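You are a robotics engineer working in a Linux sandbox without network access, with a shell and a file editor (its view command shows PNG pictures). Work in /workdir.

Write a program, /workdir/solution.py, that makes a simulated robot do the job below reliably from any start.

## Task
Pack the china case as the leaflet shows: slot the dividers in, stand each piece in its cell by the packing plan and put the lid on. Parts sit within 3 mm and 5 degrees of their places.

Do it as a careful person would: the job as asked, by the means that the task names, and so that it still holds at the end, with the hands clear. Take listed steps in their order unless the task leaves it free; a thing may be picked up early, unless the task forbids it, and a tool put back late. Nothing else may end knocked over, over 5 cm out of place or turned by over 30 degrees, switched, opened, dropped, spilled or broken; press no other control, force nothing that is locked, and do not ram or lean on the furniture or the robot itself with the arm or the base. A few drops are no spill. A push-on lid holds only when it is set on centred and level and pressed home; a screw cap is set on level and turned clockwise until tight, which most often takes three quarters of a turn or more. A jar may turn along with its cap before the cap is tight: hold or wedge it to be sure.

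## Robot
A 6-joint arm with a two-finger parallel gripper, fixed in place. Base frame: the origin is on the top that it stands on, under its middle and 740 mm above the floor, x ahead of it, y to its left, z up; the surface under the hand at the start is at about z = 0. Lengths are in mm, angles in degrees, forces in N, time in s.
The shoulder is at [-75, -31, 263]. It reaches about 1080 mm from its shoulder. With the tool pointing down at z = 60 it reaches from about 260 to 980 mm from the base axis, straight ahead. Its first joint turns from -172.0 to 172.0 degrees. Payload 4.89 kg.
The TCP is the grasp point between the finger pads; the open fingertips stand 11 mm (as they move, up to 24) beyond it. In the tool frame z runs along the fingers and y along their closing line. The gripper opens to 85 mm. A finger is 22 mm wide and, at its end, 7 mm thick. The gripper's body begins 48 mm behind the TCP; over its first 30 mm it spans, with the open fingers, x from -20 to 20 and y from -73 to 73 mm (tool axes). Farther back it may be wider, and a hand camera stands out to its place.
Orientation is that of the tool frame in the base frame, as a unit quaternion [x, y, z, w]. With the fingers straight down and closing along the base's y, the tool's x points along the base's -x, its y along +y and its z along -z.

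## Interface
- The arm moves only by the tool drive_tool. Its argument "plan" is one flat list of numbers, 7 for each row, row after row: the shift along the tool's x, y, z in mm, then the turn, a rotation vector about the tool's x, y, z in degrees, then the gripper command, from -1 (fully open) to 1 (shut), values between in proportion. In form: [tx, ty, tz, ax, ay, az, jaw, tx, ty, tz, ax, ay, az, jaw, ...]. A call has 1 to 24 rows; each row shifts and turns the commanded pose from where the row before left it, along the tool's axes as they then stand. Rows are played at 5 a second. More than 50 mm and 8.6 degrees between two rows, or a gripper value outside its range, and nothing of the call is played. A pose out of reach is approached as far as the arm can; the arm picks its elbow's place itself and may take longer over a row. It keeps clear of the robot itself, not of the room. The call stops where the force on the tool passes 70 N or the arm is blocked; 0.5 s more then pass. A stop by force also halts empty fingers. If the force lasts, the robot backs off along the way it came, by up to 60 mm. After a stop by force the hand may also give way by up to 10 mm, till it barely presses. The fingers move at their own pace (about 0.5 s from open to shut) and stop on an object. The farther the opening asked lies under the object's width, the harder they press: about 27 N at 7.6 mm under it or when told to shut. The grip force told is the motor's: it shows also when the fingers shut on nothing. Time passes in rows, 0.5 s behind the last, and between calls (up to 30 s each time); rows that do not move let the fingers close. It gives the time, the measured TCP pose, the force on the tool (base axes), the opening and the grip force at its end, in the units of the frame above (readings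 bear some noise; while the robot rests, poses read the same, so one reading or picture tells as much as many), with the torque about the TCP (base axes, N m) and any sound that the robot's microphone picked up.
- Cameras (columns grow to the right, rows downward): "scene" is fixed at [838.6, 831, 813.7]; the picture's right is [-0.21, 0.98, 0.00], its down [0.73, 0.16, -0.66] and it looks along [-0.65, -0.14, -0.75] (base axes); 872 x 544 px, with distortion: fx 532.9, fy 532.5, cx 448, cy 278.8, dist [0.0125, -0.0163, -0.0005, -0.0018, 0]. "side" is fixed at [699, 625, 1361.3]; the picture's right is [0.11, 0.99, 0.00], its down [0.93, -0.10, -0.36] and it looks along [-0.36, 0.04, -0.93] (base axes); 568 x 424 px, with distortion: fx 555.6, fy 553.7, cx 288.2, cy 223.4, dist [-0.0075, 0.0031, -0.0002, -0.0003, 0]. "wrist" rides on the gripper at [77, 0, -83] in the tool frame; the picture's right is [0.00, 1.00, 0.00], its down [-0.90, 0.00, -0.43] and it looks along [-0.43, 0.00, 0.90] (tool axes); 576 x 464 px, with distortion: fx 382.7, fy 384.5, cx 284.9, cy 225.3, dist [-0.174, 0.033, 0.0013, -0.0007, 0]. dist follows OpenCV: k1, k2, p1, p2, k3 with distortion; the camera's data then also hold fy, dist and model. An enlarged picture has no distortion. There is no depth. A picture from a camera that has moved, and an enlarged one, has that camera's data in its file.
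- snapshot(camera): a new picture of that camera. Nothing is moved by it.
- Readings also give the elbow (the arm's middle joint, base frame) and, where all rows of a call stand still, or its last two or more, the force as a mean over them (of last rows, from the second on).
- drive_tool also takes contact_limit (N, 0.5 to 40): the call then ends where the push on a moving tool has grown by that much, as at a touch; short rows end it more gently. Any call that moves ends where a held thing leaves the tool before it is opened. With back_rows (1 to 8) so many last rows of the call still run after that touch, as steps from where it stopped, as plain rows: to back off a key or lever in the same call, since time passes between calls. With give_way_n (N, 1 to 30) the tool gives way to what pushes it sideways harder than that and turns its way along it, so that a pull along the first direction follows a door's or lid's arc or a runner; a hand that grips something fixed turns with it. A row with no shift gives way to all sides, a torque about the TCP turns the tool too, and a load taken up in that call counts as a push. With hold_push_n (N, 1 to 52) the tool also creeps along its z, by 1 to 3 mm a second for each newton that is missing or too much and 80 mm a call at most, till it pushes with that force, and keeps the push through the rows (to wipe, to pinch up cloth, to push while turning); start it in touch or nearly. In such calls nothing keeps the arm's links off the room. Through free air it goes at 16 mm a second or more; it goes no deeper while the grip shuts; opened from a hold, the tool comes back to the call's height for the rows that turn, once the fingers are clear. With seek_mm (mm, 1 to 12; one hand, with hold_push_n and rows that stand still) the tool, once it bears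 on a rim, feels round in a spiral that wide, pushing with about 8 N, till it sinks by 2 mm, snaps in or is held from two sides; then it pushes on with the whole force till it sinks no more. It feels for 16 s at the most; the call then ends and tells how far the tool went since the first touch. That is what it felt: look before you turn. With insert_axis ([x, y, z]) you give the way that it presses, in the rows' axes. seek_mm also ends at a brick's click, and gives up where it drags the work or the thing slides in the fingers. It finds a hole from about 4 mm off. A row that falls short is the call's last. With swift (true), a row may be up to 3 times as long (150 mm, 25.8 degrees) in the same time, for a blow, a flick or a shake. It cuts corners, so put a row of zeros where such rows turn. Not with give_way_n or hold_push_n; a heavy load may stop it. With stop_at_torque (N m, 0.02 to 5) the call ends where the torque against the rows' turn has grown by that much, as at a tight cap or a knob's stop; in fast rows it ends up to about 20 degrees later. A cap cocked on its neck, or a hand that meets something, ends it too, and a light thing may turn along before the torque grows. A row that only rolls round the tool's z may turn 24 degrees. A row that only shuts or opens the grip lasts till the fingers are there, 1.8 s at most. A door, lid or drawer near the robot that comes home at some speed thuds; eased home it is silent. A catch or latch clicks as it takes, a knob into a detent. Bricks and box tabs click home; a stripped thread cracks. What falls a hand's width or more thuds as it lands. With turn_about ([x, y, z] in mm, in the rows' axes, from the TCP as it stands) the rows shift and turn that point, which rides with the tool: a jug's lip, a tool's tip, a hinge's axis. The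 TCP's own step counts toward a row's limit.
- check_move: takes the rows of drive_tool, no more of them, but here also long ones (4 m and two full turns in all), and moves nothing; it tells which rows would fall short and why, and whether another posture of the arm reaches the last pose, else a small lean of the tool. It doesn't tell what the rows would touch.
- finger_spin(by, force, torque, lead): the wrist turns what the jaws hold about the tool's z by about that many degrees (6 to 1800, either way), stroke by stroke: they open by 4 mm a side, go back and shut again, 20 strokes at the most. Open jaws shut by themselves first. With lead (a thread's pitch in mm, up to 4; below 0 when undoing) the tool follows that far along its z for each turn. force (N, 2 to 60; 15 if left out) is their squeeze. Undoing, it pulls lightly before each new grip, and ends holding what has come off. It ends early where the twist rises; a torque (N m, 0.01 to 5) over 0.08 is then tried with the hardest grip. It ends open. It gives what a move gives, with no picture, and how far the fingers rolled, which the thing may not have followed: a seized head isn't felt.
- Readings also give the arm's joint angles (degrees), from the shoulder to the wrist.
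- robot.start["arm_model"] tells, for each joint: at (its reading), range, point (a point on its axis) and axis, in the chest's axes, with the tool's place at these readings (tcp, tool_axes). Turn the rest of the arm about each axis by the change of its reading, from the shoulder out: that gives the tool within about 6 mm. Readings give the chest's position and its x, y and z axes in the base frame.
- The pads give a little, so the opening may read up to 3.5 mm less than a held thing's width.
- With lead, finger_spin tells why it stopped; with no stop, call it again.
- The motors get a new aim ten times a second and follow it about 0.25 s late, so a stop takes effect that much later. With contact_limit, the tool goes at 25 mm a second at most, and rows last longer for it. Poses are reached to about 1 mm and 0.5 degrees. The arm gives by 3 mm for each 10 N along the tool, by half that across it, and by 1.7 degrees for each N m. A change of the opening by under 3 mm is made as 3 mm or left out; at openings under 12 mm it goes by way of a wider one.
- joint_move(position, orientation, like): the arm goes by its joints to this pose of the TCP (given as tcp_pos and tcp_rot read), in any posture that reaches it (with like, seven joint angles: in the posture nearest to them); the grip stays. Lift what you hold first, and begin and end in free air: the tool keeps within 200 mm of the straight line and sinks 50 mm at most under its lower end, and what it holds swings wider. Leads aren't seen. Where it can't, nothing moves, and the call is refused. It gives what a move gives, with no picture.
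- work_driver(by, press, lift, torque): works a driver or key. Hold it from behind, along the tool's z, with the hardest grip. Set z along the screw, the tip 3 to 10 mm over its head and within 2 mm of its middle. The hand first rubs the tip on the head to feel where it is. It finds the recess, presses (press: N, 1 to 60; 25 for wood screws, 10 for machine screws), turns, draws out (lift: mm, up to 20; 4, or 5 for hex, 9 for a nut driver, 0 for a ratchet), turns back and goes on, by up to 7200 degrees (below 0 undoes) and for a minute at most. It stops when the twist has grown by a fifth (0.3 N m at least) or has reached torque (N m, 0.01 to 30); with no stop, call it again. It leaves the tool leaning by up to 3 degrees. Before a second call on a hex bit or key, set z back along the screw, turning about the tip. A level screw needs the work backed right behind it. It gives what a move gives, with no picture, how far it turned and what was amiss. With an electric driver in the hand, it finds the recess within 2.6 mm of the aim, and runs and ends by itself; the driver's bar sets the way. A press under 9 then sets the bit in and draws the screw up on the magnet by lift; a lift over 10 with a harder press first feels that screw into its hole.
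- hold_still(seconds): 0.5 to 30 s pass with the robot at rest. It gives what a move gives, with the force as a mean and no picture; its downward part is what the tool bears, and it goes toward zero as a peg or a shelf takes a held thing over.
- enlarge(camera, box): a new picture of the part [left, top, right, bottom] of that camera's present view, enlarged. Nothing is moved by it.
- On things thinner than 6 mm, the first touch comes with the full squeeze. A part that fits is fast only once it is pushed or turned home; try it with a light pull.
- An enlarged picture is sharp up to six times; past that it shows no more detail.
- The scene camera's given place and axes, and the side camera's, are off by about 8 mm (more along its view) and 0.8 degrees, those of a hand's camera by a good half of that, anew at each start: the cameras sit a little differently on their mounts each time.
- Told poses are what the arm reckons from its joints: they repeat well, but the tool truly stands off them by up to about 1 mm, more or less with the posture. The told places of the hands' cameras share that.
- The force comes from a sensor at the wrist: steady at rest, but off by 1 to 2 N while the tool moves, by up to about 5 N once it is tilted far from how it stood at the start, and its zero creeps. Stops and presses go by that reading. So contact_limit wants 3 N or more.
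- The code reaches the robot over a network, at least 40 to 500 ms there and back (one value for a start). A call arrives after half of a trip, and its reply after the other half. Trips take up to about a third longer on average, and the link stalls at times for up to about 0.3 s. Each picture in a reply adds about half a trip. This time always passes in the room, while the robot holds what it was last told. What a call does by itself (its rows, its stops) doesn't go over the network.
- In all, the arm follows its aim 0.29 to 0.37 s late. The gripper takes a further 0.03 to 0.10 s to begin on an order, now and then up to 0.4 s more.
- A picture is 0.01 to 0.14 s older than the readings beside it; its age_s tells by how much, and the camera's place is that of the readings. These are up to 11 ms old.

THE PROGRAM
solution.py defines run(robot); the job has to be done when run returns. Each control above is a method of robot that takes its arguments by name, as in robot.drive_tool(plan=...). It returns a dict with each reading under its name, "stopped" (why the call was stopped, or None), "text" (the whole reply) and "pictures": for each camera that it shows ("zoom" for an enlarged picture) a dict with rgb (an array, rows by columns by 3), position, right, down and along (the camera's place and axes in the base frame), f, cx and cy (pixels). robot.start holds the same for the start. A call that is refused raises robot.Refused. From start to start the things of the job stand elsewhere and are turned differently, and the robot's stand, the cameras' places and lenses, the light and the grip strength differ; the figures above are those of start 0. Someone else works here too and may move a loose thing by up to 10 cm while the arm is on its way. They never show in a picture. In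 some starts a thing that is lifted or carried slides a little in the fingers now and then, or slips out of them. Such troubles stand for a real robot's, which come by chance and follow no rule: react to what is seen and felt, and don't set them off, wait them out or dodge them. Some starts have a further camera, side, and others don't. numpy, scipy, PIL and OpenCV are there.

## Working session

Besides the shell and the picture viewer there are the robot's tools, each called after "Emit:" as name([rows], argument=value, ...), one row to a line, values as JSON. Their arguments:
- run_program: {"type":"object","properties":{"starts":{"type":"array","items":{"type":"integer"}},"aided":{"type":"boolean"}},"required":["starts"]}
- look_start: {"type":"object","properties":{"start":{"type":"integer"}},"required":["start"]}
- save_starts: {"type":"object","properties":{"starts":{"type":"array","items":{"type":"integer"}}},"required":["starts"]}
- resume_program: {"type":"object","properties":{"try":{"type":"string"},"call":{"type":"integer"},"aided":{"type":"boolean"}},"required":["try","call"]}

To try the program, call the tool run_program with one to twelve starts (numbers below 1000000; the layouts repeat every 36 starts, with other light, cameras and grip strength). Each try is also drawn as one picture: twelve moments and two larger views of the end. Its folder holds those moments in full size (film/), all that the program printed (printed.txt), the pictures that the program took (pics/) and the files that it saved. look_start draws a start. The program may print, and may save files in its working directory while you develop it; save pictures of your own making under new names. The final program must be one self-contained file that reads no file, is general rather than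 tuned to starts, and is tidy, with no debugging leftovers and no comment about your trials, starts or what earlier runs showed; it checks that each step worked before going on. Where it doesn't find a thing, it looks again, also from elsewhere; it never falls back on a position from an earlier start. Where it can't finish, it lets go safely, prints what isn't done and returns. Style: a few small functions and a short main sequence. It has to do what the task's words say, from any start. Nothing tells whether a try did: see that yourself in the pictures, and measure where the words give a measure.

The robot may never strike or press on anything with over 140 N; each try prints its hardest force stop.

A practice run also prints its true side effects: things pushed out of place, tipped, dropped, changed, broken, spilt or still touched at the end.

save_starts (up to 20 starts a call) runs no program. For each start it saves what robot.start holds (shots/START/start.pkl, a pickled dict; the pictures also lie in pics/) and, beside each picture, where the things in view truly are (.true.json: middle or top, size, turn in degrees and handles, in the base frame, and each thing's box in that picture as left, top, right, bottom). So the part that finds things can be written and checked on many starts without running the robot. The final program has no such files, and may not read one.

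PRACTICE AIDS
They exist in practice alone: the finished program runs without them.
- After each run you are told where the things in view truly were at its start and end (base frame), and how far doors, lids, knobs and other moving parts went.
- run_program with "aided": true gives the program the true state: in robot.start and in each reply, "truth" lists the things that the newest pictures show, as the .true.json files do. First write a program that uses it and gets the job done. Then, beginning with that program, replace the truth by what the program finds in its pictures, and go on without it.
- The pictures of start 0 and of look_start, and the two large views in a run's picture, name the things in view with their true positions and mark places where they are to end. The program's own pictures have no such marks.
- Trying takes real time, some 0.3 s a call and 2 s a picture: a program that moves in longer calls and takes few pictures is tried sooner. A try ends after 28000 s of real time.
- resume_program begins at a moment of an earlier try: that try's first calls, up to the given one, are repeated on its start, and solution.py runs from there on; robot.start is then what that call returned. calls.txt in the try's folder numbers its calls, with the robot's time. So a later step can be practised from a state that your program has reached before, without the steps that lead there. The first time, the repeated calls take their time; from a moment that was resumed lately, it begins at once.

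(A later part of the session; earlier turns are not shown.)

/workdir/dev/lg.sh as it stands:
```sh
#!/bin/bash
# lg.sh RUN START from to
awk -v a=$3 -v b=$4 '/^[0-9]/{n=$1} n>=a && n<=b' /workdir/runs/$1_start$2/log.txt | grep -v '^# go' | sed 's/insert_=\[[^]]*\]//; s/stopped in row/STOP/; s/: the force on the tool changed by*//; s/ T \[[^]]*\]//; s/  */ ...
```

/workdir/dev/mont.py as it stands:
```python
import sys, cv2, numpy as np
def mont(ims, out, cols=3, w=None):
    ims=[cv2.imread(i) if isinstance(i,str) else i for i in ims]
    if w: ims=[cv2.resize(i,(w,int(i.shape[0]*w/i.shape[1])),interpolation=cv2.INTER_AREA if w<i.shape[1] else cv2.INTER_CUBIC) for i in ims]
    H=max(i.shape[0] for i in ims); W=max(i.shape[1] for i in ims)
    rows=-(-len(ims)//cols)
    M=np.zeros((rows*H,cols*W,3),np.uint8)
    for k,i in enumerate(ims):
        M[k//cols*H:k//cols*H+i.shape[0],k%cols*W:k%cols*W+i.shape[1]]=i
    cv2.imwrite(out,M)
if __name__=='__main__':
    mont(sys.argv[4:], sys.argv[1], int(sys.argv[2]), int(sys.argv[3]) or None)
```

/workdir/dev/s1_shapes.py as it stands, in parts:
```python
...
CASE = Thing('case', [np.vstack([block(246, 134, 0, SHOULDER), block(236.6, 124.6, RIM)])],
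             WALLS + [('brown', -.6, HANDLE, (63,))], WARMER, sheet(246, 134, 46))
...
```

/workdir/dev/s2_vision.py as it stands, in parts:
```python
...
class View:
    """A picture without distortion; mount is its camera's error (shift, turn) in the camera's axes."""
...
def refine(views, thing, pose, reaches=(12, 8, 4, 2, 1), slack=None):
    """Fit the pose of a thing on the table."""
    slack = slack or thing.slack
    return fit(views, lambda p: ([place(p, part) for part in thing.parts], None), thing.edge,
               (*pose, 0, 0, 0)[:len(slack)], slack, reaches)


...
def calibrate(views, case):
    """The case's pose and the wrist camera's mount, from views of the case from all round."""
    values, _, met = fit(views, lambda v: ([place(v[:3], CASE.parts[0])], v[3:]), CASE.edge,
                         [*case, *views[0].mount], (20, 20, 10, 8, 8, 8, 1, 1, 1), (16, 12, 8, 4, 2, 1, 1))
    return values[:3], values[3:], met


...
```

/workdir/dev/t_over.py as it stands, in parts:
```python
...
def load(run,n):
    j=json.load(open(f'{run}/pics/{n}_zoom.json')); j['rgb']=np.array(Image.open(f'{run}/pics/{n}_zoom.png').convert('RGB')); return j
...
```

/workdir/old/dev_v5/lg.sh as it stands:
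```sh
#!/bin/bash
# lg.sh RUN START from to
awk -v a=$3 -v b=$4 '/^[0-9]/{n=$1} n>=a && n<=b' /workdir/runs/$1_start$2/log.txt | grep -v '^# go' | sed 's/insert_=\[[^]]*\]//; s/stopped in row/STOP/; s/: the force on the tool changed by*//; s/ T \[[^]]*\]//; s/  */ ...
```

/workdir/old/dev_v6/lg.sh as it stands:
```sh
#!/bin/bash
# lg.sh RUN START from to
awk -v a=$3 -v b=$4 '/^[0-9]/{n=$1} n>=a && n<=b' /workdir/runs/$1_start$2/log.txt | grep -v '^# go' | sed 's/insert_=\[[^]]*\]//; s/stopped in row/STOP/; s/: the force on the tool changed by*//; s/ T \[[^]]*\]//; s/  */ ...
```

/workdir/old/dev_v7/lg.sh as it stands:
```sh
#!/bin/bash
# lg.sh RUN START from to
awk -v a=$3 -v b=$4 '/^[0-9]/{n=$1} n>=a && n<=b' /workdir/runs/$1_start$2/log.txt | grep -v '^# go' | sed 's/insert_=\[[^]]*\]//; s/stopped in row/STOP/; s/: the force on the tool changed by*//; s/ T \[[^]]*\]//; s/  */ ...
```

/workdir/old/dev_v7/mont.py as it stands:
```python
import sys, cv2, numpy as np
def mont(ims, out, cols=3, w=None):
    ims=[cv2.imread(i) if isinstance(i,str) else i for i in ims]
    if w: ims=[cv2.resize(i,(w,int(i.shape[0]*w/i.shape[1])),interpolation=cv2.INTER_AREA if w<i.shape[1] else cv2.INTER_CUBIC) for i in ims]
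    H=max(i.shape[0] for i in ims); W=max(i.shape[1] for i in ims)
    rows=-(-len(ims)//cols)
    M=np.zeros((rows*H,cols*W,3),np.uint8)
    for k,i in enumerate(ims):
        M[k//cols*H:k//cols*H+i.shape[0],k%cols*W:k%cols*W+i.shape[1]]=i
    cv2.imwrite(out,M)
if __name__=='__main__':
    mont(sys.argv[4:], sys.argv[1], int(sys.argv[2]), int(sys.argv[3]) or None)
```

```bash
cd /workdir && cat dev/ver.py | head -50; grep -n "calibrate\|SETBACK\|pin case" runs/044_start5007/log.txt | cut -c1-220 | head -20
```

```text
import sys,glob,re,numpy as np
for d in sorted(glob.glob('/workdir/runs/%s_*'%sys.argv[1]),key=lambda d:int(d.split('start')[-1])):
    try: T=open(d+'/log.txt').read().split('\n')
    except Exception: print(d,'no log'); continue
    ev=[]; n=''
    for l in T:
        if l[:1].isdigit(): n=l.split()[0]
        if l.startswith('# SETBACK'): ev.append(n+':'+l[14:60].replace(' slipped out of the fingers',' SLIP'))
        if re.match(r'Traceback|\S*Error',l): ev.append(l[:80])
    F=[l for l in T if l.startswith('# final')]; out=''
    try:
        F=eval(F[0][8:]); case=[f for f in F if f[0]=='china case'][0]; a=np.radians(case[2]); R=np.array([[np.cos(a),np.sin(a)],[-np.sin(a),np.cos(a)]])
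        loc=lambda f:R@(np.array(f[1][:2])-case[1][:2]); cells=np.array([(x,y) for x in(-84,-28,28,84) for y in(-28,28)])
        pe=[np.linalg.norm(cells-loc(f),axis=1).min() for f in F if 'cup' in f[0] or 'shaker' in f[0]]
        de=[min(np.hypot(*(loc(f)-[x,0])) for x in(-56,0,56))+abs(f[1][2]-29) for f in F if f[0].endswith('divider')]
        lid=[f for f in F if 'lid' in f[0]][0]
        out='n%d+%d piece %.1f div %.1f lid %.1f z%.0f tilt %d'%(len(pe),len(de),max(pe),max(de),np.hypot(*loc(lid)),lid[1][2],max(f[3] for f in F if f[0]!='leaflet' and 'plan' not in f[0]))
    except Exception as e: out='?? %r'%e
    print(d.split('start')[-1],out,'|','; '.join(ev[:int(sys.argv[2]) if len(sys.argv)>2 else 6]))
12:# pin case [0.06 1.69 1.69] [ 588.3 -151.9   41.3]
15:# pin case [1.82 1.82 1.82] [ 589.2 -152.4   41.2]
37:# calibrate [ 589.64 -159.34   41.4 ] [-1.6   2.52  8.89 -0.04 -0.14 -0.15] [1.   1.   1.   1.   1.   0.99 0.86 0.31 0.99 0.89]
38:# SETBACK the case did not stay in its place
52:# pin case [1.62 1.62 1.63] [ 589.  -151.6  221.4]
74:# calibrate [ 589.55 -159.43   41.42] [-1.64  2.33  8.82 -0.07 -0.12 -0.17] [1.   1.   1.   1.   1.   0.95 0.87 0.35 0.99 0.78]
75:# SETBACK the case did not stay in its place
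89:# pin case [1.61 1.61 1.61] [ 589.  -151.8   41.4]
111:# calibrate [ 589.71 -159.54   41.3 ] [-1.37  3.27  9.61  0.08 -0.19 -0.08] [0.97 0.89 1.   0.79 1.   1.   0.86 0.74 0.99 0.85]
129:# pin case [2. 2. 2.] [ 589.9 -159.6   41.2]
171:# pin case [2. 2. 2.] [ 589.9 -159.3   41.1]
211:# pin case [1.99 1.99 1.99] [ 589.7 -159.1   41. ]
251:# pin case [1.98 1.98 1.98] [ 589.4 -158.9   41. ]
294:# pin case [1.99 1.99 1.99] [ 589.1 -158.8   41.2]
306:# SETBACK the yellow egg cup slipped out of the fingers
317:# pin case [2. 2. 2.] [ 589.4 -158.6   41.2]
344:# pin case [1.93 1.93 1.93] [ 589.5 -158.6   41.2]
348:# pin case [1.85 1.85 1.85] [ 589.4 -158.5   41.2]
425:# pin case [1.96 1.96 1.96] [ 589.1 -158.5   41.1]
429:# pin case [1.96 1.96 1.96] [ 589.1 -158.6   41.2]
```

```bash
cd /workdir && dev/lg.sh 044 5015 60 360 200 | grep -v "^.*pin case" | head -150
```

```text
60 t55 r1 [551.4 -97.9 221.6] h-43.9 F [0.3, 0.0, 0.1] o 85.1 
63 t59 r11 [423.3 98.9 219.6] h-125.0 F [0.1, -0.5, 0.2] o 85.1 
64 pic wrist 
# pin rack [2.08 2.08 2.08] [421.2 104.6 143.1]
# approach [467. 115. 48.] [143. 0. 0.]
66 t60 r1 [423.6 98.6 219.6] h-124.8 F [-0.1, -0.4, 0.2] o 28.2 
68 t66 r24 [452.7 110.7 185.9] h53.9 F [-0.2, -0.1, 0.2] o 28.2 
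69 t69 r12 [466.8 115.9 169. ] h142.7 F [-0.4, -0.6, 0.2] o 28.2 
70 t70 r2 [466.2 115.3 98.2] h143.3 F [-0.1, -0.2, 0.1] o 28.2 
71 t72 r1 [467.3 114.7 92.9] h143.2 F [0.4, -0.2, 0.6] o 28.2 
72 t74 r9 contact=4 [466. 115.3 48. ] h143.2 F [0.2, -0.2, 0.5] o 28.2 
73 t75 r1 [466.1 115.4 48.1] h143.2 F [1.1, 0.2, 2.1] o 3.8 | long divider [ 29. -0.2 -22.1] yaw -0 tilt 0
# gripped long divider
74 t78 r7 [466.6 115.7 170.2] h143.2 F [-0.1, 0.0, -0.2] o 3.8 | long divider [ 29.3 0.3 -22.2] yaw -0 tilt 0
78 t84 r24 [542.5 -26.5 170.9] h-36.3 F [-0.6, 0.2, 0.9] o 3.8 | long divider [ 30.1 0.4 -21.9] yaw 0 tilt 0
79 t87 r13 [ 584.1 -103.5 171. ] h-133.5 F [-0.2, 0.3, -0.5] o 3.8 | long divider [ 29.4 0.2 -22. ] yaw -1 tilt 0
80 pic wrist | long divider [ 29.4 0.2 -22. ] yaw 0 tilt 0
# still [ 0.5 0.31 -0.02] [0.9]
# slid long divider [-1. -0. -0. -0.] 0.65 0
82 t88 r1 [572.1 -75.9 170.2] h-133.8 F [-0.3, 0.1, -0.3] o 3.8 | long divider [ 29.1 0.1 -22.2] yaw -0 tilt 0
83 t92 r14 contact=4 [572.1 -76. 103.5] h-134.0 F [-0.1, 0.5, 0.2] o 3.8 | long divider [ 29.1 0.1 -22.5] yaw -0 tilt 0
84 t93 r2 [571.7 -75.5 105.9] h-133.8 F [0.0, -0.4, 0.0] o 3.8 | long divider [ 29.8 -0. -22.9] yaw -0 tilt 0
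85 t94 r2 [571.7 -75.7 104.7] h-133.3 F [-0.5, 0.1, 0.1] o 3.8 | long divider [ 29. 0.3 -21.7] yaw 0 tilt 0
86 t97 r24 contact=3 [572. -76.1 89.3] h-133.5 F [-0.1, 0.3, 0.8] o 3.8 STOP 10 | long divider [ 28.9 -0.1 -22.3] yaw -1 tilt 0
87 t102 r24 hold_pu=3.5 [572.3 -75.7 76.4] h-133.9 F [1.1, 2.2, 0.7] o 3.8 | long divider [ 29.4 0.2 -22.4] yaw -0 tilt 0
88 t106 r14 contact=3 [572.4 -75.5 51.2] h-133.8 F [0.2, -0.1, 0.2] o 3.8 STOP 14 | long divider [ 29.6 0.2 -22.2] yaw -0 tilt 0
# wiggled 1 0.2
# seated 0.2
89 t107 r1 [572.5 -75.5 51.1] h-133.8 F [-0.2, -0.2, 0.1] o 14.1 
90 t109 r6 [571.8 -75.3 170.4] h-133.8 F [-0.1, -0.4, 0.3] o 14.1 
91 t110 r1 [571.8 -75.3 170.3] h-133.8 F [-0.1, -0.6, 0.2] o 0.0 
94 t111 r2 [ 541.7 -108.5 169.9] h-133.9 F [0.4, -0.1, 0.3] o 0.0 
95 t113 r2 [ 540.4 -109. 118.8] h-133.3 F [0.2, 0.0, 1.2] o 0.0 
96 t115 r8 contact=8 [ 540.7 -108.4 81.1] h-133.8 F [0.6, 0.2, 0.1] o 0.0 | long divider [-16. 0.3 -52.1] yaw -0 tilt 0
97 t118 r12 contact=10 [ 540.8 -108.3 73.6] h-133.8 F [0.4, 0.0, 1.2] o 0.0 STOP 12 | long divider [-15.9 0.3 -44.6] yaw -0 tilt 0
98 t120 r5 [ 540.7 -108.2 170.2] h-133.4 F [0.0, 0.0, 0.0] o 0.0 
# pressed -0.4
99 t122 r1 [ 540.7 -108.1 169.9] h-133.3 F [-0.3, -0.1, -0.2] o 85.1 
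102 t125 r12 [552. -97.1 220.5] h-43.9 F [-0.2, -0.2, 0.0] o 85.1 
103 pic wrist 
104 t126 r1 [552.1 -97.2 220.4] h-44.0 F [0.0, -0.1, -0.2] o 85.1 
107 t130 r12 [420. 104.3 220.5] h-127.0 F [0.3, 0.0, -0.2] o 85.1 
108 pic wrist 
# pin rack [2.07 2.07 2.07] [421. 104.2 143.1]
# approach [362. 105. 48.] [323. 0. 0.]
110 t132 r1 [420.3 104. 220.5] h-126.9 F [0.8, 0.1, -0.1] o 27.5 
112 t135 r13 [362.6 105.9 170.3] h-36.8 F [0.0, 0.2, 0.1] o 27.5 
113 t137 r3 [362.5 105.3 98.1] h-37.0 F [0.0, 0.1, 0.5] o 27.5 
114 t138 r1 [362.6 105.4 93.1] h-37.0 F [0.2, 0.0, 0.0] o 27.5 
115 t140 r10 contact=4 [362.1 105.3 48.1] h-37.0 F [0.1, 0.1, 1.1] o 27.5 
116 t142 r1 [362.1 105.3 48.3] h-36.9 F [0.1, 0.1, 0.4] o 3.8 | short divider [-25.5 0.5 -22.3] yaw -0 tilt 0
# gripped short divider
117 t144 r7 [362.7 105.8 170.3] h-37.0 F [0.4, -0.1, -0.4] o 3.8 | short divider [-25.7 -0.3 -22.3] yaw -0 tilt 0
121 t146 r8 [559. -64.9 169.1] h-43.8 F [0.0, 0.2, -0.1] o 3.8 | short divider [-26.1 -0.2 -22.1] yaw -0 tilt 0
122 pic wrist | short divider [-25.4 0.5 -22.1] yaw -0 tilt 0
# still [-0.12 0.01 0.05] [0.89]
# slid short divider [-10.7 -0. 0. -0. ] 0.75 0
124 t148 r2 [617.8 -81.7 169. ] h-43.8 F [-0.1, 0.7, 0.3] o 3.8 | short divider [-25.8 -0.2 -22. ] yaw -0 tilt 0
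125 t151 r13 contact=4 [616.9 -82.1 106.2] h-43.8 F [0.1, 0.3, 0.8] o 3.8 | short divider [-25.4 0.7 -22.2] yaw -0 tilt 0
126 t152 r2 [618.6 -81.7 104.1] h-44.0 F [0.3, 0.2, 0.3] o 3.8 | short divider [-25.7 -0.2 -22.1] yaw 0 tilt 0
127 t154 r2 [617.3 -82.1 105.7] h-43.8 F [0.4, 0.6, 0.1] o 3.8 | short divider [-25. -0.3 -21.7] yaw -0 tilt 0
128 t156 r24 contact=3 [617.2 -82.2 93.1] h-43.7 F [-0.3, 0.4, 1.0] o 3.8 STOP 9 | short divider [-25. -0.1 -22.1] yaw -0 tilt 0
129 t162 r24 hold_pu=3.5 [617. -82.3 93. ] h-43.7 F [-1.0, 0.3, 3.6] o 3.8 | short divider [-25. 0.1 -22. ] yaw -0 tilt 0
130 t163 r23 contact=3 [616.9 -82.3 93.1] h-43.6 F [0.4, 0.2, 0.6] o 3.8 STOP 2 | short divider [-24.9 0.2 -22.1] yaw -0 tilt 0
# wiggled 1 42.1
131 t168 r24 hold_pu=3.5 [616.5 -82.1 93.1] h-44.0 F [-1.2, -0.5, 3.1] o 3.8 | short divider [-25.9 0.1 -22.1] yaw 0 tilt 0
132 t169 r23 contact=3 [616.7 -82. 93.2] h-44.0 F [0.5, 0.5, 1.1] o 3.8 STOP 2 | short divider [-26. -0.1 -22.2] yaw 0 tilt 0
# wiggled 1.6 42.2
133 t175 r24 hold_pu=3.5 [617. -82.4 93. ] h-43.8 F [-1.0, -0.1, 3.7] o 3.8 | short divider [-25. 0.1 -22. ] yaw -0 tilt 0
134 t176 r23 contact=3 [616.8 -82.4 93. ] h-43.7 F [0.2, 0.3, 1.2] o 3.8 STOP 3 | short divider [-25.6 -0.4 -22. ] yaw -0 tilt 0
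# wiggled 2.4 42.0
# seated 42.0
# SETBACK the short divider does not go into its slots
135 t177 r1 [616.8 -82.4 93. ] h-43.7 F [0.2, 0.4, 0.9] o 3.8 | short divider [-25.6 -0.4 -22. ] yaw -0 tilt 0
136 t179 r8 [617.1 -81.6 169.5] h-43.7 F [0.3, 0.3, -0.1] o 3.8 | short divider [-26. -0.5 -22.5] yaw -0 tilt 0
138 t182 r9 [362.3 105.5 170.2] h-37.1 F [0.1, 0.2, -0.3] o 3.8 | short divider [-25.5 0.1 -22.2] yaw 0 tilt 0
139 t187 r20 contact=4 [362.4 105.2 72.9] h-37.1 F [0.4, -0.1, 0.7] o 3.8 | short divider [-25.8 0.3 -21.9] yaw 0 tilt 0
140 t188 r2 [362.8 105.6 72.1] h-36.9 F [0.4, 0.3, 0.3] o 3.8 | short divider [-25.9 -0.2 -22.1] yaw -0 tilt 0
141 t189 r2 [362.7 105.8 71.9] h-36.6 F [0.4, 0.5, -0.1] o 3.8 | short divider [-25.7 -0.1 -21.9] yaw -0 tilt 0
142 t192 r13 contact=3 [362.4 105.5 48.2] h-37.1 F [0.4, 0.0, -0.3] o 3.8 STOP 13 | short divider [-25.6 0.1 -22.2] yaw 0 tilt 0
# seated 0.2
143 t194 r2 contact=6 [362.3 105.5 48.2] h-37.1 F [0.5, 0.2, -0.2] o 3.8 STOP 2 | short divider [-25.5 0.1 -22.2] yaw 0 tilt 0
144 t195 r1 [362.3 105.5 48.2] h-37.1 F [0.0, 0.5, 0.0] o 17.9 
145 t197 r7 [362. 105.6 170.2] h-37.1 F [0.0, -0.5, -0.2] o 17.9 
146 t198 r1 [362. 105.6 169.9] h-37.1 F [0.3, -0.3, -0.2] o 85.1 
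149 t200 r4 [361.5 105.9 280.2] h-37.1 F [0.3, 0.1, -0.5] o 85.1 
150 pic wrist 
151 t202 r1 [361.6 105.9 279.9] h-37.1 F [0.5, 0.3, -0.3] o 85.1 
154 t205 r8 [553.2 -97. 218.8] h-43.7 F [-0.1, 0.4, 0.0] o 85.1 
155 pic wrist 
156 t206 r1 [553.1 -96.7 218.9] h-43.7 F [-0.2, 0.3, 0.4] o 85.1 
159 t209 r12 [420.7 104.5 219.5] h-127.0 F [0.4, -0.3, 0.3] o 85.1 
160 pic wrist 
# pin rack [2.06 2.06 2.06] [420.6 104.4 143.1]
# approach [365. 109. 48.] [323. 0. 0.]
162 t211 r1 [420.9 104.4 219.4] h-126.8 F [0.3, -0.7, -0.2] o 28.5 
164 t215 r13 [364.4 109. 170.5] h-37.0 F [1.1, -0.2, 0.9] o 28.5 
165 t216 r3 [364.4 108.7 97.9] h-36.6 F [0.6, 0.3, 0.6] o 28.5 
166 t217 r1 [364.8 108.6 92.9] h-37.2 F [0.4, -0.4, 0.2] o 28.5 
167 t220 r9 contact=4 [364.9 108.5 47.9] h-36.6 F [0.1, 0.1, 0.8] o 28.5 
168 t221 r1 [364.8 108.5 47.7] h-36.6 F [0.0, -0.2, 0.3] o 3.8 | short divider [-25.9 0. -20.7] yaw -0 tilt 1
# gripped short divider
169 t223 r7 [364. 108.5 170.5] h-37.1 F [0.5, 0.3, 0.1] o 3.8 | short divider [-26.1 -0.3 -20.5] yaw 0 tilt 0
173 t226 r8 [ 521.6 -104.6 169.8] h-43.6 F [0.6, 0.3, -0.2] o 3.8 | short divider [-25.6 -0.1 -20.8] yaw -0 tilt 0
174 pic wrist | short divider [-25.6 -0.1 -20.8] yaw -0 tilt 0
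# still [-0.38 -0.04 0.03] [0.89]
# slid short divider [ 0.2 -0. -0. -0. ] 0.83 0
176 t228 r3 [609.7 -73.9 169.5] h-43.5 F [0.2, -0.5, -0.2] o 3.8 | short divider [-25.9 0.1 -20.5] yaw -0 tilt 0
177 t231 r13 contact=4 [610. -74.2 105.5] h-44.0 F [-0.1, -0.2, 0.4] o 3.8 | short divider [-26.3 -0.1 -20.5] yaw 0 tilt 0
178 t232 r2 [609.1 -74.5 104.5] h-43.7 F [0.2, -0.3, 0.1] o 3.8 | short divider [-26.6 0.2 -20.5] yaw -0 tilt 1
179 t233 r2 [609.8 -73.6 104.7] h-43.7 F [0.7, 0.2, -0.2] o 3.8 | short divider [-25.8 -0.3 -20.7] yaw -0 tilt 0
180 t238 r24 contact=3 [610.1 -73.8 68.8] h-43.7 F [0.1, 0.3, -0.1] o 3.8 STOP 21 | short divider [-25.4 0.4 -20.8] yaw -0 tilt 0
181 t244 r24 hold_pu=3.5 [610. -73.3 52. ] h-43.7 F [0.1, 0.6, 0.5] o 3.8 | short divider [-26.4 0.1 -20. ] yaw -0 tilt 1
182 t245 r2 contact=3 [610.1 -73.4 50.3] h-43.5 F [0.2, 0.1, 0.6] o 3.8 STOP 2 | short divider [-26.5 0.2 -20.3] yaw -0 tilt 1
# wiggled 1 -0.7
# seated -0.7
183 t246 r1 [610.1 -73.4 50.2] h-43.6 F [0.5, 0.0, 0.4] o 14.1 
184 t248 r6 [609.4 -73.2 170. ] h-43.6 F [0.3, -0.4, -0.3] o 14.1 
185 t249 r1 [609.5 -73.2 169.8] h-43.6 F [0.3, -0.3, -0.2] o 0.0 
188 t250 r1 [603.5 -68.1 170.3] h-44.0 F [0.6, 0.1, 0.1] o 0.0 
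189 t252 r2 [602.4 -67.7 118.9] h-43.6 F [-0.2, 0.0, 0.4] o 0.0 
190 t254 r8 contact=8 [602.3 -67.8 79.7] h-43.4 F [0.3, 0.3, 0.6] o 0.0 | short divider [-16.3 0.8 -50.7] yaw -1 tilt 0
191 t257 r10 contact=10 [602.5 -67.5 73.7] h-44.1 F [-0.1, 0.1, 1.5] o 0.0 STOP 10 | short divider [-16.3 0.3 -44.7] yaw 0 tilt 0
192 t258 r5 [601.8 -67. 169.9] h-43.4 F [0.5, -0.4, -0.4] o 0.0 
# pressed -0.3
193 t260 r1 [601.8 -67. 169.7] h-43.4 F [0.3, -0.1, -0.6] o 85.1 
196 t262 r3 [552.2 -96.9 220.2] h-44.0 F [0.5, -0.3, 0.2] o 85.1 
197 pic wrist 
198 t263 r1 [552.5 -96.9 220. ] h-44.0 F [0.6, -0.1, -0.1] o 85.1 
201 t266 r12 [419.4 104.3 219.4] h-127.0 F [0.0, -0.5, 0.1] o 85.1 
202 pic wrist 
# pin rack [2.03 2.03 2.03] [422. 106.6 142.7]
# approach [402. 123. 48.] [142. 0. 0.]
204 t268 r1 [419.6 104.2 219.4] h-126.9 F [0.2, -0.7, 0.0] o 28.5 
206 t274 r24 [408.9 116.6 186.2] h52.5 F [0.2, 0.4, 0.3] o 28.5 
207 t277 r12 [403.1 123.2 169. ] h142.4 F [0.2, 0.3, 0.6] o 28.5 
208 t278 r2 [402.1 123.2 98.1] h142.3 F [-0.1, -0.2, 0.2] o 28.5 
209 t279 r1 [402.5 123.1 93. ] h142.3 F [0.3, 0.0, 0.5] o 28.5 
210 t282 r10 contact=4 [402.4 123.2 48.2] h142.3 F [0.5, 0.5, 0.5] o 28.5 
211 t283 r1 [402.5 123.2 48.3] h142.3 F [-0.1, 0.2, 1.2] o 3.8 | short divider [-26.1 0.3 -22.3] yaw -0 tilt 0
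# gripped short divider
212 t285 r7 [401.5 123.3 169.7] h142.3 F [0.0, -1.0, -0.5] o 3.8 | short divider [-26.2 0.4 -21.7] yaw -0 tilt 0
216 t291 r24 [553.4 -56.4 169.6] h-36.1 F [-0.6, 0.4, 0.1] o 3.8 | short divider [-25.6 0.4 -22.6] yaw 0 tilt 0
217 t292 r1 [559.8 -64.1 169.7] h-43.6 F [-0.3, -0.2, 0.0] o 3.8 | short divider [-25.4 0.8 -22.7] yaw -0 tilt 0
218 pic wrist | short divider [-25.4 0.8 -21.7] yaw -0 tilt 0
# still [ 0.23 0.3 -0.01] [0.89]
# slid short divider [-11.7 -0. 0. -0. ] 0.76 0
220 t294 r2 [ 579.6 -122.8 170.3] h-43.5 F [0.4, 0.4, 0.2] o 3.8 | short divider [-25.7 0.1 -22.3] yaw -0 tilt 0
221 t297 r14 contact=4 [ 580. -123.2 105.2] h-43.5 F [-0.5, 0.1, 0.3] o 3.8 | short divider [-25.6 -0.6 -22.2] yaw -0 tilt 0
222 t298 r2 [ 579.3 -122.4 104.5] h-43.9 F [-0.5, -0.5, 0.3] o 3.8 | short divider [-26. -0.9 -21.5] yaw -0 tilt 0
```

```bash
cd /workdir && for s in 5005 5011; do grep -n "sits" runs/044_start$s/log.txt | tail -10 | cut -c1-200; done
```

```text
404:# sits [-8.5 -1.7] red 0.43 0.23
429:# sits [-0.7  1.5] red 0.91 0.98
433:# sits [0.6 0.4] yellow 0.93 0.87
434:# sits [0.9 0. ] yellow 0.89 0.94
435:# sits [-0.1  0.5] blue 0.8 0.96
436:# sits [-1.4  0.8] blue 0.81 0.99
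437:# sits [ 0.1 -0.6] dark 0.73 0.92
438:# sits [ 0.7 -0.1] white 0.89 0.92
439:# sits [0.4 0.6] red 0.86 0.96
440:# sits [-0.6  1.6] red 0.9 0.98
526:# sits [-6.7 -6.4] red 0.22 0.34
551:# sits [-1.3  0.9] red 0.84 0.88
555:# sits [-1.3  0.6] yellow 0.89 0.94
556:# sits [ 0.3 -0. ] yellow 0.91 0.82
557:# sits [-1.4  0.2] blue 0.81 0.94
558:# sits [-1.5  0.9] blue 0.78 0.96
559:# sits [ 0.2 -0.1] dark 0.65 0.86
560:# sits [-0.1 -1. ] white 0.59 0.93
561:# sits [-0.2 -1. ] red 0.89 0.9
562:# sits [-1.4  0.8] red 0.84 0.88
```

```bash
cd /workdir && sed -n 1,40p runs/044_start5007/log.txt | cut -c1-160; ls runs/044_start5007/pics | head -40; cat dev/show.py
```

```text
1 t1 r2  [ 467.4 -207.5  329.7] h-0.0 F [-0.4, 0.0, 0.2] T [-0.01, -0.07, -0.02] o 85.2  
2 pic scene 
3 pic side 
# glimpse plan 1.12 [1031. -164.  325.]
# glimpse leaflet 0.9 [671. 124. 315.]
# glimpse lid 0.83 [401. -32. 160.]
# glimpse rack 0.94 [545. 136. 130.]
# glimpse case 0.75 [ 617. -146.   40.]
4 t3 r1  [ 467.4 -207.5  329.7] h-0.0 F [-0.3, -0.2, 0.2] T [0.03, -0.04, -0.01] o 85.2  
7 t5 r7  [ 616.9 -145.6  329.8] h-50.1 F [0.1, -0.2, 0.6] T [0.01, 0.03, 0.03] o 85.2  
8 pic wrist 
# pin case [0.06 1.69 1.69] [ 588.3 -151.9   41.3]
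11 t7 r1  [ 588.6 -152.2  330.9] h-48.7 F [-0.1, 0.1, 0.2] T [-0.02, 0.02, 0.02] o 85.2  
12 pic wrist 
# pin case [1.82 1.82 1.82] [ 589.2 -152.4   41.2]
15 t11 r18  [ 588.7 -152.5  329.3] h179.9 F [-0.1, -0.1, 1.0] T [0.01, -0.01, 0.01] o 85.2  
16 pic wrist 
19 t14 r9  [ 588.9 -152.2  329.7] h-119.9 F [-0.3, -0.3, 0.7] T [0.03, -0.02, 0.01] o 85.2  
20 pic wrist 
23 t17 r9  [ 588.8 -152.1  329.7] h-60.1 F [0.1, -0.1, 0.9] T [0.0, 0.02, 0.01] o 85.2  
24 pic wrist 
27 t20 r9  [ 589.6 -152.5  329.5] h-0.3 F [-0.3, -0.2, 0.3] T [0.03, -0.03, 0.0] o 85.2  
28 pic wrist 
31 t23 r9  [ 589.6 -152.1  329.8] h60.0 F [-0.3, -0.8, 1.2] T [0.1, -0.04, -0.01] o 85.2  
32 pic wrist 
35 t26 r9  [ 589.9 -152.6  329.7] h119.6 F [-0.2, -0.7, 0.6] T [0.12, -0.02, 0.0] o 85.2  
36 pic wrist 
39 t28 r5  [ 639.8 -256.3  200.7] h116.5 F [-0.3, 0.1, 1.1] T [-0.04, -0.04, 0.0] o 85.2  
40 pic wrist 
43 t30 r4  [ 582.5 -144.7  169.6] h131.2 F [-0.1, -0.2, 0.7] T [0.03, -0.01, 0.01] o 85.2  
44 pic wrist 
47 t35 r24  [ 595.5 -159.1  168.9] h-41.8 F [-0.1, 0.4, 1.0] T [-0.08, -0.01, -0.01] o 85.2  
48 t36 r1  [ 596.  -160.5  168.7] h-48.8 F [0.0, 0.0, 0.5] T [0.0, 0.01, 0.01] o 85.2  
49 pic wrist 
52 t38 r4  [513.3 -65.3 200.1] h-48.7 F [0.1, -0.1, 1.1] T [0.01, 0.02, 0.0] o 85.2  
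53 pic wrist 
# calibrate [ 589.64 -159.34   41.4 ] [-1.6   2.52  8.89 -0.04 -0.14 -0.15] [1.   1.   1.   1.   1.   0.99 0.86 0.31 0.99 0.89]
# SETBACK the case did not stay in its place
54 t40 r1  [513.6 -65.7 200. ] h-48.7 F [0.2, 0.0, 0.8] T [0.0, 0.02, 0.0] o 85.2  
55 t40 r1  [513.6 -65.7 200. ] h-48.7 F [0.3, -0.1, 0.9] T [0.02, 0.04, 0.0] o 85.2  
000_scene.json
000_scene.png
000_side.json
000_side.png
000_wrist.json
000_wrist.png
002_zoom.json
002_zoom.png
003_zoom.json
003_zoom.png
009_zoom.json
009_zoom.png
013_zoom.json
013_zoom.png
018_zoom.json
018_zoom.png
022_zoom.json
022_zoom.png
027_zoom.json
027_zoom.png
031_zoom.json
031_zoom.png
036_zoom.json
036_zoom.png
040_zoom.json
040_zoom.png
044_zoom.json
044_zoom.png
049_zoom.json
049_zoom.png
055_zoom.json
055_zoom.png
059_zoom.json
059_zoom.png
064_zoom.json
064_zoom.png
065_zoom.json
065_zoom.png
071_zoom.json
071_zoom.png
import sys,pickle,glob; sys.path.insert(0,'/workdir/dev')
from mont import *
ims=[]
for a in sys.argv[3:]:
    if ':' in a:
        r,s=a.split(':'); P={p['n']:p for p in pickle.load(open(f'/workdir/runs/{r}_start{s}/log.pkl','rb'))['pics']}; continue
    n=min(P,key=lambda k:abs(k-int(a))); im=P[n]['pic']['rgb'][...,::-1].copy(); cv2.putText(im,f'{s}:{n}',(5,25),0,.9,(0,255,255),2); ims.append(im)
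mont(ims,'/workdir/v/a.png',int(sys.argv[1]),int(sys.argv[2]))
```

```bash
cd /workdir && python3 dev/show.py 2 576 044:5007 40 44 49 53
```

```text
(no output)
```

View /workdir/v/a.png

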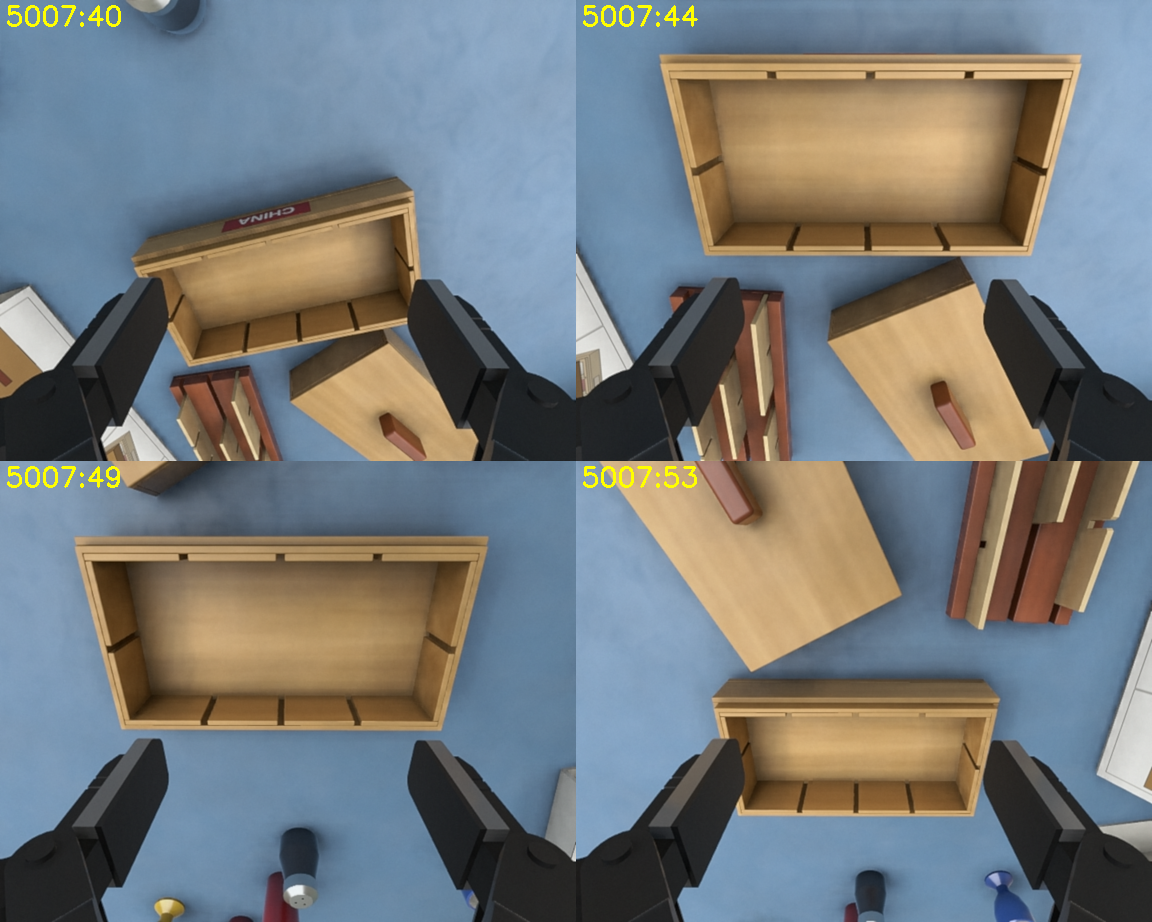

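```bash
cd /workdir && cat > /tmp/c7.py <<'E'
import pickle,sys,numpy as np
src=''.join(open(f'/workdir/dev/{f}.py').read() for f in ('s1_shapes','s2_vision'))
def note(*a): pass
exec(src)
P={p['n']:p for p in pickle.load(open('/workdir/runs/044_start5007/log.pkl','rb'))['pics']}
mount=np.zeros(6)
ns=[16,20,24,28,32,36,40,44,49,53]
views=[View(P[n]['pic'],mount) for n in ns]
case,m,met=calibrate(views,np.array([589.2,-152.4,41.2]))
print(case.round(2),m.round(2),met.round(2))
mount[:]=m
for n,v in zip(ns,views):
    p,d,mt=refine([v],CASE,case,(4,2,1))
    p6,d,mt6=refine([v],CASE,case,(4,2,1),(20,20,10,5,.01,.01))
    print(n,(p-case).round(2),mt.round(2),(p6[:4]-[*case,0]).round(2),mt6.round(2), P[n]['pic'].get('age_s'))
E
python3 /tmp/c7.py; grep -h "calibrate" runs/04[0-4]_*/log.txt | python3 -c "
import sys,re,numpy as np
M=[np.array(re.findall(r'\[([^\]]*)\]',l)[2].split(),float) for l in sys.stdin]
M=np.array([m for m in M if len(m)==10]); print(len(M)); print(np.sort(M.min(1))[:25]); print(np.sort(np.sort(M,1)[:,1])[:15])"
```

```text
[ 589.64 -159.34   41.4 ] [-1.59  2.52  8.89 -0.04 -0.14 -0.15] [1.   1.   1.   1.   1.   0.99 0.86 0.31 0.99 0.89]
16 [-0.12 -0.03  0.01] [1.] [-0.11 -0.03  0.01 -0.  ] [1.] 0.026
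20 [-0.07  0.31 -0.02] [1.] [-0.06  0.32 -0.02  0.03] [1.] 0.029
24 [-0.23  0.1   0.04] [1.] [-0.23  0.1   0.03 -0.02] [1.] 0.029
28 [-0.17  0.32 -0.01] [1.] [-0.23  0.36 -0.    0.57] [1.] 0.032
32 [-0.01  0.24  0.01] [1.] [-0.    0.23 -0.    0.28] [1.] 0.032
36 [ 0.13 -0.04  0.02] [1.] [-0.02  0.14  0.02 -1.55] [1.] 0.025
40 [-0.22  0.13 -0.  ] [0.87] [-0.06  0.   -0.01  0.34] [0.86] 0.029
44 [ 0.55 -0.74 -0.02] [0.98] [ 0.36 -0.53 -0.   -1.27] [0.99] 0.033
49 [ 0.07 -0.08  0.  ] [0.99] [ 0.14 -0.17 -0.02 -0.4 ] [0.99] 0.031
53 [ 0.01 -0.54 -0.  ] [0.92] [ 0.05 -0.59 -0.   -0.03] [0.91] 0.026
46
[0.31 0.35 0.48 0.48 0.53 0.57 0.58 0.62 0.64 0.65 0.66 0.67 0.68 0.74
 0.75 0.75 0.75 0.77 0.78 0.79 0.79 0.79 0.81 0.81 0.81]
[0.61 0.67 0.74 0.77 0.78 0.79 0.81 0.82 0.82 0.82 0.82 0.82 0.83 0.83
 0.83]
```

```bash
cd /workdir && dev/lg.sh 044 5015 228 345 170 | grep -v "pic wrist $" | head -110; python3 dev/show.py 3 576 044:5015 122 174 218
```

```text
228 t315 r23 contact=3 [ 578.8 -123.7 93.4] h-43.8 F [0.2, 0.4, 1.0] o 3.8 STOP 2 | short divider [-25.8 -0.2 -22.4] yaw -0 tilt 0
# wiggled 1.6 42.4
229 t321 r24 hold_pu=3.5 [ 578.6 -123.6 93.3] h-43.9 F [-2.1, 0.1, 3.5] o 3.8 | short divider [-25.6 -0.2 -22.3] yaw -0 tilt 0
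230 t322 r23 contact=3 [ 578.6 -123.5 93.4] h-43.8 F [-0.8, 0.0, 0.6] o 3.8 STOP 3 | short divider [-25.5 -0.2 -22.4] yaw -0 tilt 0
# wiggled 2.4 42.4
# seated 42.4
# SETBACK the short divider does not go into its slots
231 t323 r1 [ 578.7 -123.6 93.4] h-43.9 F [-0.6, 0.3, 0.2] o 3.8 | short divider [-25.7 -0.3 -22.4] yaw -0 tilt 0
232 t325 r8 [ 578.9 -123.3 169.8] h-43.9 F [-0.6, -0.6, 0.4] o 3.8 | short divider [-26.3 0.1 -21.8] yaw -0 tilt 0
234 t331 r24 [408.9 112.8 169.3] h135.3 F [0.6, -0.2, 0.0] o 3.8 | short divider [-25.4 -0.1 -22.3] yaw -0 tilt 0
235 t332 r1 [401.4 123.2 169.2] h142.5 F [0.2, 0.3, 0.1] o 3.8 | short divider [-26.2 0.3 -22.2] yaw -1 tilt 0
236 t336 r20 contact=4 [401.4 123. 71.6] h142.4 F [0.2, 0.2, -0.1] o 3.8 | short divider [-26.1 0.1 -22.6] yaw -0 tilt 0
237 t338 r2 [402. 123.2 72.3] h142.3 F [0.0, 0.6, 0.6] o 3.8 | short divider [-26.5 -0. -22.3] yaw -0 tilt 0
238 t339 r2 [402.3 123.4 72.1] h142.4 F [0.4, 0.1, -0.1] o 3.8 | short divider [-26.4 0.4 -22.1] yaw 1 tilt 0
239 t342 r14 contact=3 [402.5 123.1 48.7] h142.4 F [-0.4, 0.0, 0.1] o 3.8 STOP 14 | short divider [-26.1 0.3 -22.7] yaw -0 tilt 0
# seated 0.7
240 t343 r2 contact=6 [402.6 123.2 48.3] h142.6 F [-0.3, 0.4, 0.3] o 3.8 STOP 2 | short divider [-25.4 -0.3 -22.3] yaw -1 tilt 0
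241 t344 r1 [402.5 123.2 48.3] h142.6 F [-0.3, 0.4, 0.3] o 17.9 
242 t347 r7 [401.8 123.3 170.2] h142.6 F [0.3, 0.5, -0.6] o 17.9 
243 t348 r1 [401.8 123.3 170. ] h142.6 F [0.3, 0.4, -0.8] o 85.1 
246 t350 r4 [402.4 123.7 280.5] h142.6 F [0.0, 0.1, -0.5] o 85.1 
248 t352 r1 [402.6 123.7 280.3] h142.6 F [0.2, -0.1, -0.1] o 85.1 
251 t354 r8 [551.8 -98.4 220.2] h136.3 F [0.4, 0.3, -0.2] o 85.1 
# pin case [1.97 1.97 1.97] [551.7 -95.8 226.3]
253 t356 r1 [551.7 -98.2 220.1] h136.3 F [0.0, 0.5, 0.2] o 85.1 
256 t359 r12 [422.4 107.2 220.8] h52.3 F [0.1, 0.2, -0.3] o 85.1 
# pin rack [2.28 2.28 2.27] [422.9 107.3 142.7]
# approach [400. 120. 48.] [143. 0. 0.]
259 t361 r1 [422.6 107. 220.8] h52.4 F [0.1, 0.2, -0.4] o 27.5 
261 t364 r13 [400.2 120.3 170.6] h143.1 F [0.5, 0.3, 0.3] o 27.5 
262 t366 r3 [399.7 119.7 98.2] h142.6 F [0.2, 0.1, 0.4] o 27.5 
263 t367 r1 [399.3 119.8 93. ] h143.0 F [0.2, 0.2, -0.2] o 27.5 
264 t370 r10 contact=4 [400.8 120.5 47.5] h143.0 F [0.5, -0.2, 0.0] o 27.5 
265 t371 r1 [400.9 120.6 47.5] h142.4 F [0.7, 0.4, 0.6] o 3.8 | short divider [-25.4 0.1 -21.5] yaw 1 tilt 0
# gripped short divider
266 t373 r7 [399.5 120.7 170.4] h143.0 F [0.4, 0.4, 0.0] o 3.8 | short divider [-25.8 0.2 -21.4] yaw -0 tilt 0
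270 t379 r24 [515.8 -94.9 169.6] h-36.0 F [0.0, 1.0, -0.5] o 3.8 | short divider [-25.6 -0.2 -21.6] yaw 0 tilt 0
271 t380 r1 [ 520.2 -103.8 169.6] h-43.7 F [0.3, 0.1, 0.1] o 3.8 | short divider [-25.5 0.3 -21.6] yaw -0 tilt 0
272 pic wrist | short divider [-25.5 0.3 -21.6] yaw -0 tilt 0
# still [ 0.34 -1.3 0.01] [0.89]
# slid short divider [ 1. -0. -0. -0.] 0.73 0
274 t381 r2 [ 569.6 -113.4 170.4] h-43.7 F [-0.2, 0.3, -0.4] o 3.8 | short divider [-25.5 -0.3 -21.4] yaw -0 tilt 0
275 t385 r14 contact=4 [ 570. -113.6 104.1] h-43.7 F [-0.6, 0.5, 0.2] o 3.8 | short divider [-25.2 0.3 -22.1] yaw -0 tilt 1
276 t386 r2 [ 570. -113.3 105.1] h-43.8 F [0.1, 0.1, 0.1] o 3.8 | short divider [-25. 0. -21.1] yaw -0 tilt 0
277 t387 r2 [ 569.7 -113.3 104.7] h-44.0 F [0.3, 0.4, 0.3] o 3.8 | short divider [-26.2 0.2 -21.7] yaw 0 tilt 0
278 t390 r24 contact=3 [ 570. -113.1 85.2] h-43.9 F [0.9, -0.1, 0.4] o 3.8 STOP 12 | short divider [-25.5 0.5 -22.2] yaw -0 tilt 0
279 t396 r24 hold_pu=3.5 [ 569.1 -113.2 69.3] h-43.8 F [1.5, 0.6, 0.6] o 3.8 | short divider [-25. -0.1 -21.3] yaw -0 tilt 0
280 t399 r11 contact=3 [ 570. -112.8 50.5] h-43.3 F [0.4, 0.1, 0.8] o 3.8 | long divider [-25.3 -0.8 -21.5] yaw 89 tilt 0
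# wiggled 1 -0.5
# seated -0.5
281 t400 r1 [ 569.9 -113.2 49.7] h-43.3 F [0.1, 0.5, 0.5] o 14.1 
282 t402 r7 [ 569.2 -112.6 170.4] h-43.3 F [0.5, 0.2, 0.1] o 14.1 
283 t403 r1 [ 569.3 -112.6 170.3] h-43.3 F [0.4, 0.1, -0.3] o 0.0 
286 t404 r1 [ 562.9 -107.7 169.9] h-43.8 F [-0.1, -0.4, -0.1] o 0.0 
287 t406 r2 [ 563.8 -106. 118.6] h-43.8 F [0.0, 0.0, 0.3] o 0.0 
288 t408 r8 contact=8 [ 563.7 -106.6 80.4] h-43.8 F [0.5, 0.0, 0.5] o 0.0 | short divider [-16.5 0.3 -51.4] yaw -0 tilt 0
289 t411 r11 contact=10 [ 563.2 -106.8 73.4] h-43.8 F [-1.6, 1.0, 8.2] o 0.0 | long divider [-15.6 0. -44.4] yaw 90 tilt 0
290 t413 r5 [ 562.9 -107.2 168. ] h-43.8 F [0.4, 0.0, -0.8] o 0.0 
# pressed -0.6
291 t414 r1 [ 562.9 -107.1 168. ] h-43.8 F [0.3, 0.1, -0.7] o 85.1 
294 t415 r2 [551.6 -95.9 220. ] h-43.8 F [0.1, 0.1, -0.5] o 85.1 
# pin case [1.88 1.88 1.88] [551.8 -96.7 226.2]
296 t417 r1 [551.8 -96.1 219.7] h-43.8 F [0.2, -0.1, -0.6] o 85.1 
299 t420 r12 [422. 107.2 220. ] h-127.2 F [0.5, -0.1, 0.5] o 85.1 
# pin rack [2.02 2.02 2.02] [420.2 103.6 142.8]
# approach [435. 44. 48.] [143. 0. 0.]
302 t422 r1 [422.2 107. 219.9] h-127.1 F [0.4, -0.2, 0.3] o 28.5 
304 t428 r24 [430. 66. 188.4] h48.2 F [0.0, 0.2, 0.0] o 28.5 
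305 t431 r13 [434.2 44.2 170.6] h142.9 F [0.6, 0.6, 0.2] o 28.5 
306 t432 r3 [434.1 44.9 98.5] h142.8 F [0.6, -0.5, 0.3] o 28.5 
307 t433 r1 [435.6 43.7 93.1] h142.8 F [0.2, -0.3, 1.1] o 28.5 
308 t436 r10 contact=4 [433.8 44.7 48.1] h143.3 F [0.6, 0.6, 0.5] o 28.5 
309 t437 r1 [433.9 44.8 48.4] h143.1 F [0.3, 0.6, 3.1] o 3.8 | short divider [-26.4 -0.1 -22.4] yaw -0 tilt 0
# gripped short divider
310 t439 r7 [434. 44.9 130.4] h143.3 F [0.2, 0.5, -0.2] o 0.0 STOP 5: the held thing left the tool; th 
# SETBACK the short divider slipped out of the fingers
311 t440 r1 [434. 44.9 130.4] h143.3 F [0.5, 0.3, -0.4] o 0.0 
312 t441 r1 [434. 44.9 130.4] h143.3 F [0.5, 0.2, -0.2] o 14.1 
313 t442 r2 [433.7 45. 169.8] h143.3 F [0.2, 0.3, 0.1] o 14.1 
314 t443 r1 [433.9 45.1 170.2] h143.3 F [0.6, 0.6, 0.1] o 85.1 
317 t445 r4 [434. 45.1 280. ] h143.3 F [-0.3, 0.3, 0.2] o 85.1 
319 t447 r1 [434.1 44.9 279.7] h143.3 F [0.2, 0.3, 0.0] o 85.1 
322 t449 r6 [551.7 -97.2 220.4] h136.4 F [0.0, 0.6, 0.6] o 85.1 
# pin case [1.98 1.98 1.98] [551.3 -96.4 226.1]
324 t450 r1 [551.6 -97.1 220.4] h136.5 F [0.0, 0.8, 0.2] o 85.1 
327 t454 r12 [420.8 104.1 221.8] h52.6 F [0.4, -0.2, 0.3] o 85.1 
# pin rack [2.27 2.27 2.27] [419. 100.9 142.2]
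# approach [430. 45. 48.] [142. 0. 0.]
330 t456 r1 [421. 103.8 221.8] h52.7 F [0.5, -0.4, 0.6] o 28.2 
332 t459 r12 [429.2 45.8 170. ] h142.0 F [0.0, 0.9, 0.4] o 28.2 
333 t460 r3 [430. 44.7 97.7] h141.9 F [1.0, 0.1, 0.6] o 28.2 
334 t461 r1 [430. 45.7 93.2] h141.9 F [0.2, 0.0, 0.4] o 28.2 
335 t464 r10 contact=4 [429. 44.6 47.7] h141.9 F [0.8, 0.3, 0.1] o 28.2 
336 t465 r1 [429.1 44.6 48. ] h141.5 F [-0.2, -0.7, 0.6] o 3.8 | short divider [-25.9 0.6 -22. ] yaw -0 tilt 0
# gripped short divider
337 t467 r7 [429.5 45.5 170.2] h141.7 F [0.7, 0.3, -0.2] o 3.8 | short divider [-24.9 0.1 -22.2] yaw 0 tilt 0
341 t473 r24 [516.6 -97.6 169.5] h-36.4 F [0.2, 0.6, -0.1] o 3.8 | short divider [-25.2 -0.5 -21.5] yaw -1 tilt 0
342 t474 r1 [ 520.1 -103.3 169.3] h-43.6 F [0.5, 0.3, 0.2] o 3.8 | short divider [-25. 0.1 -21.3] yaw -0 tilt 0
343 pic wrist | short divider [-25. 0.1 -21.3] yaw -0 tilt 0
# still [ 0.16 -0.51 0.14] [0.9]
# slid short divider [ 0.8 -0. 0. -0. ] 0.74 0
345 t476 r2 [ 530.5 -154.4 170.5] h-44.0 F [0.4, 0.3, -0.1] o 3.8 | short divider [-25.4 -0.4 -21.5] yaw 0 tilt 0
```

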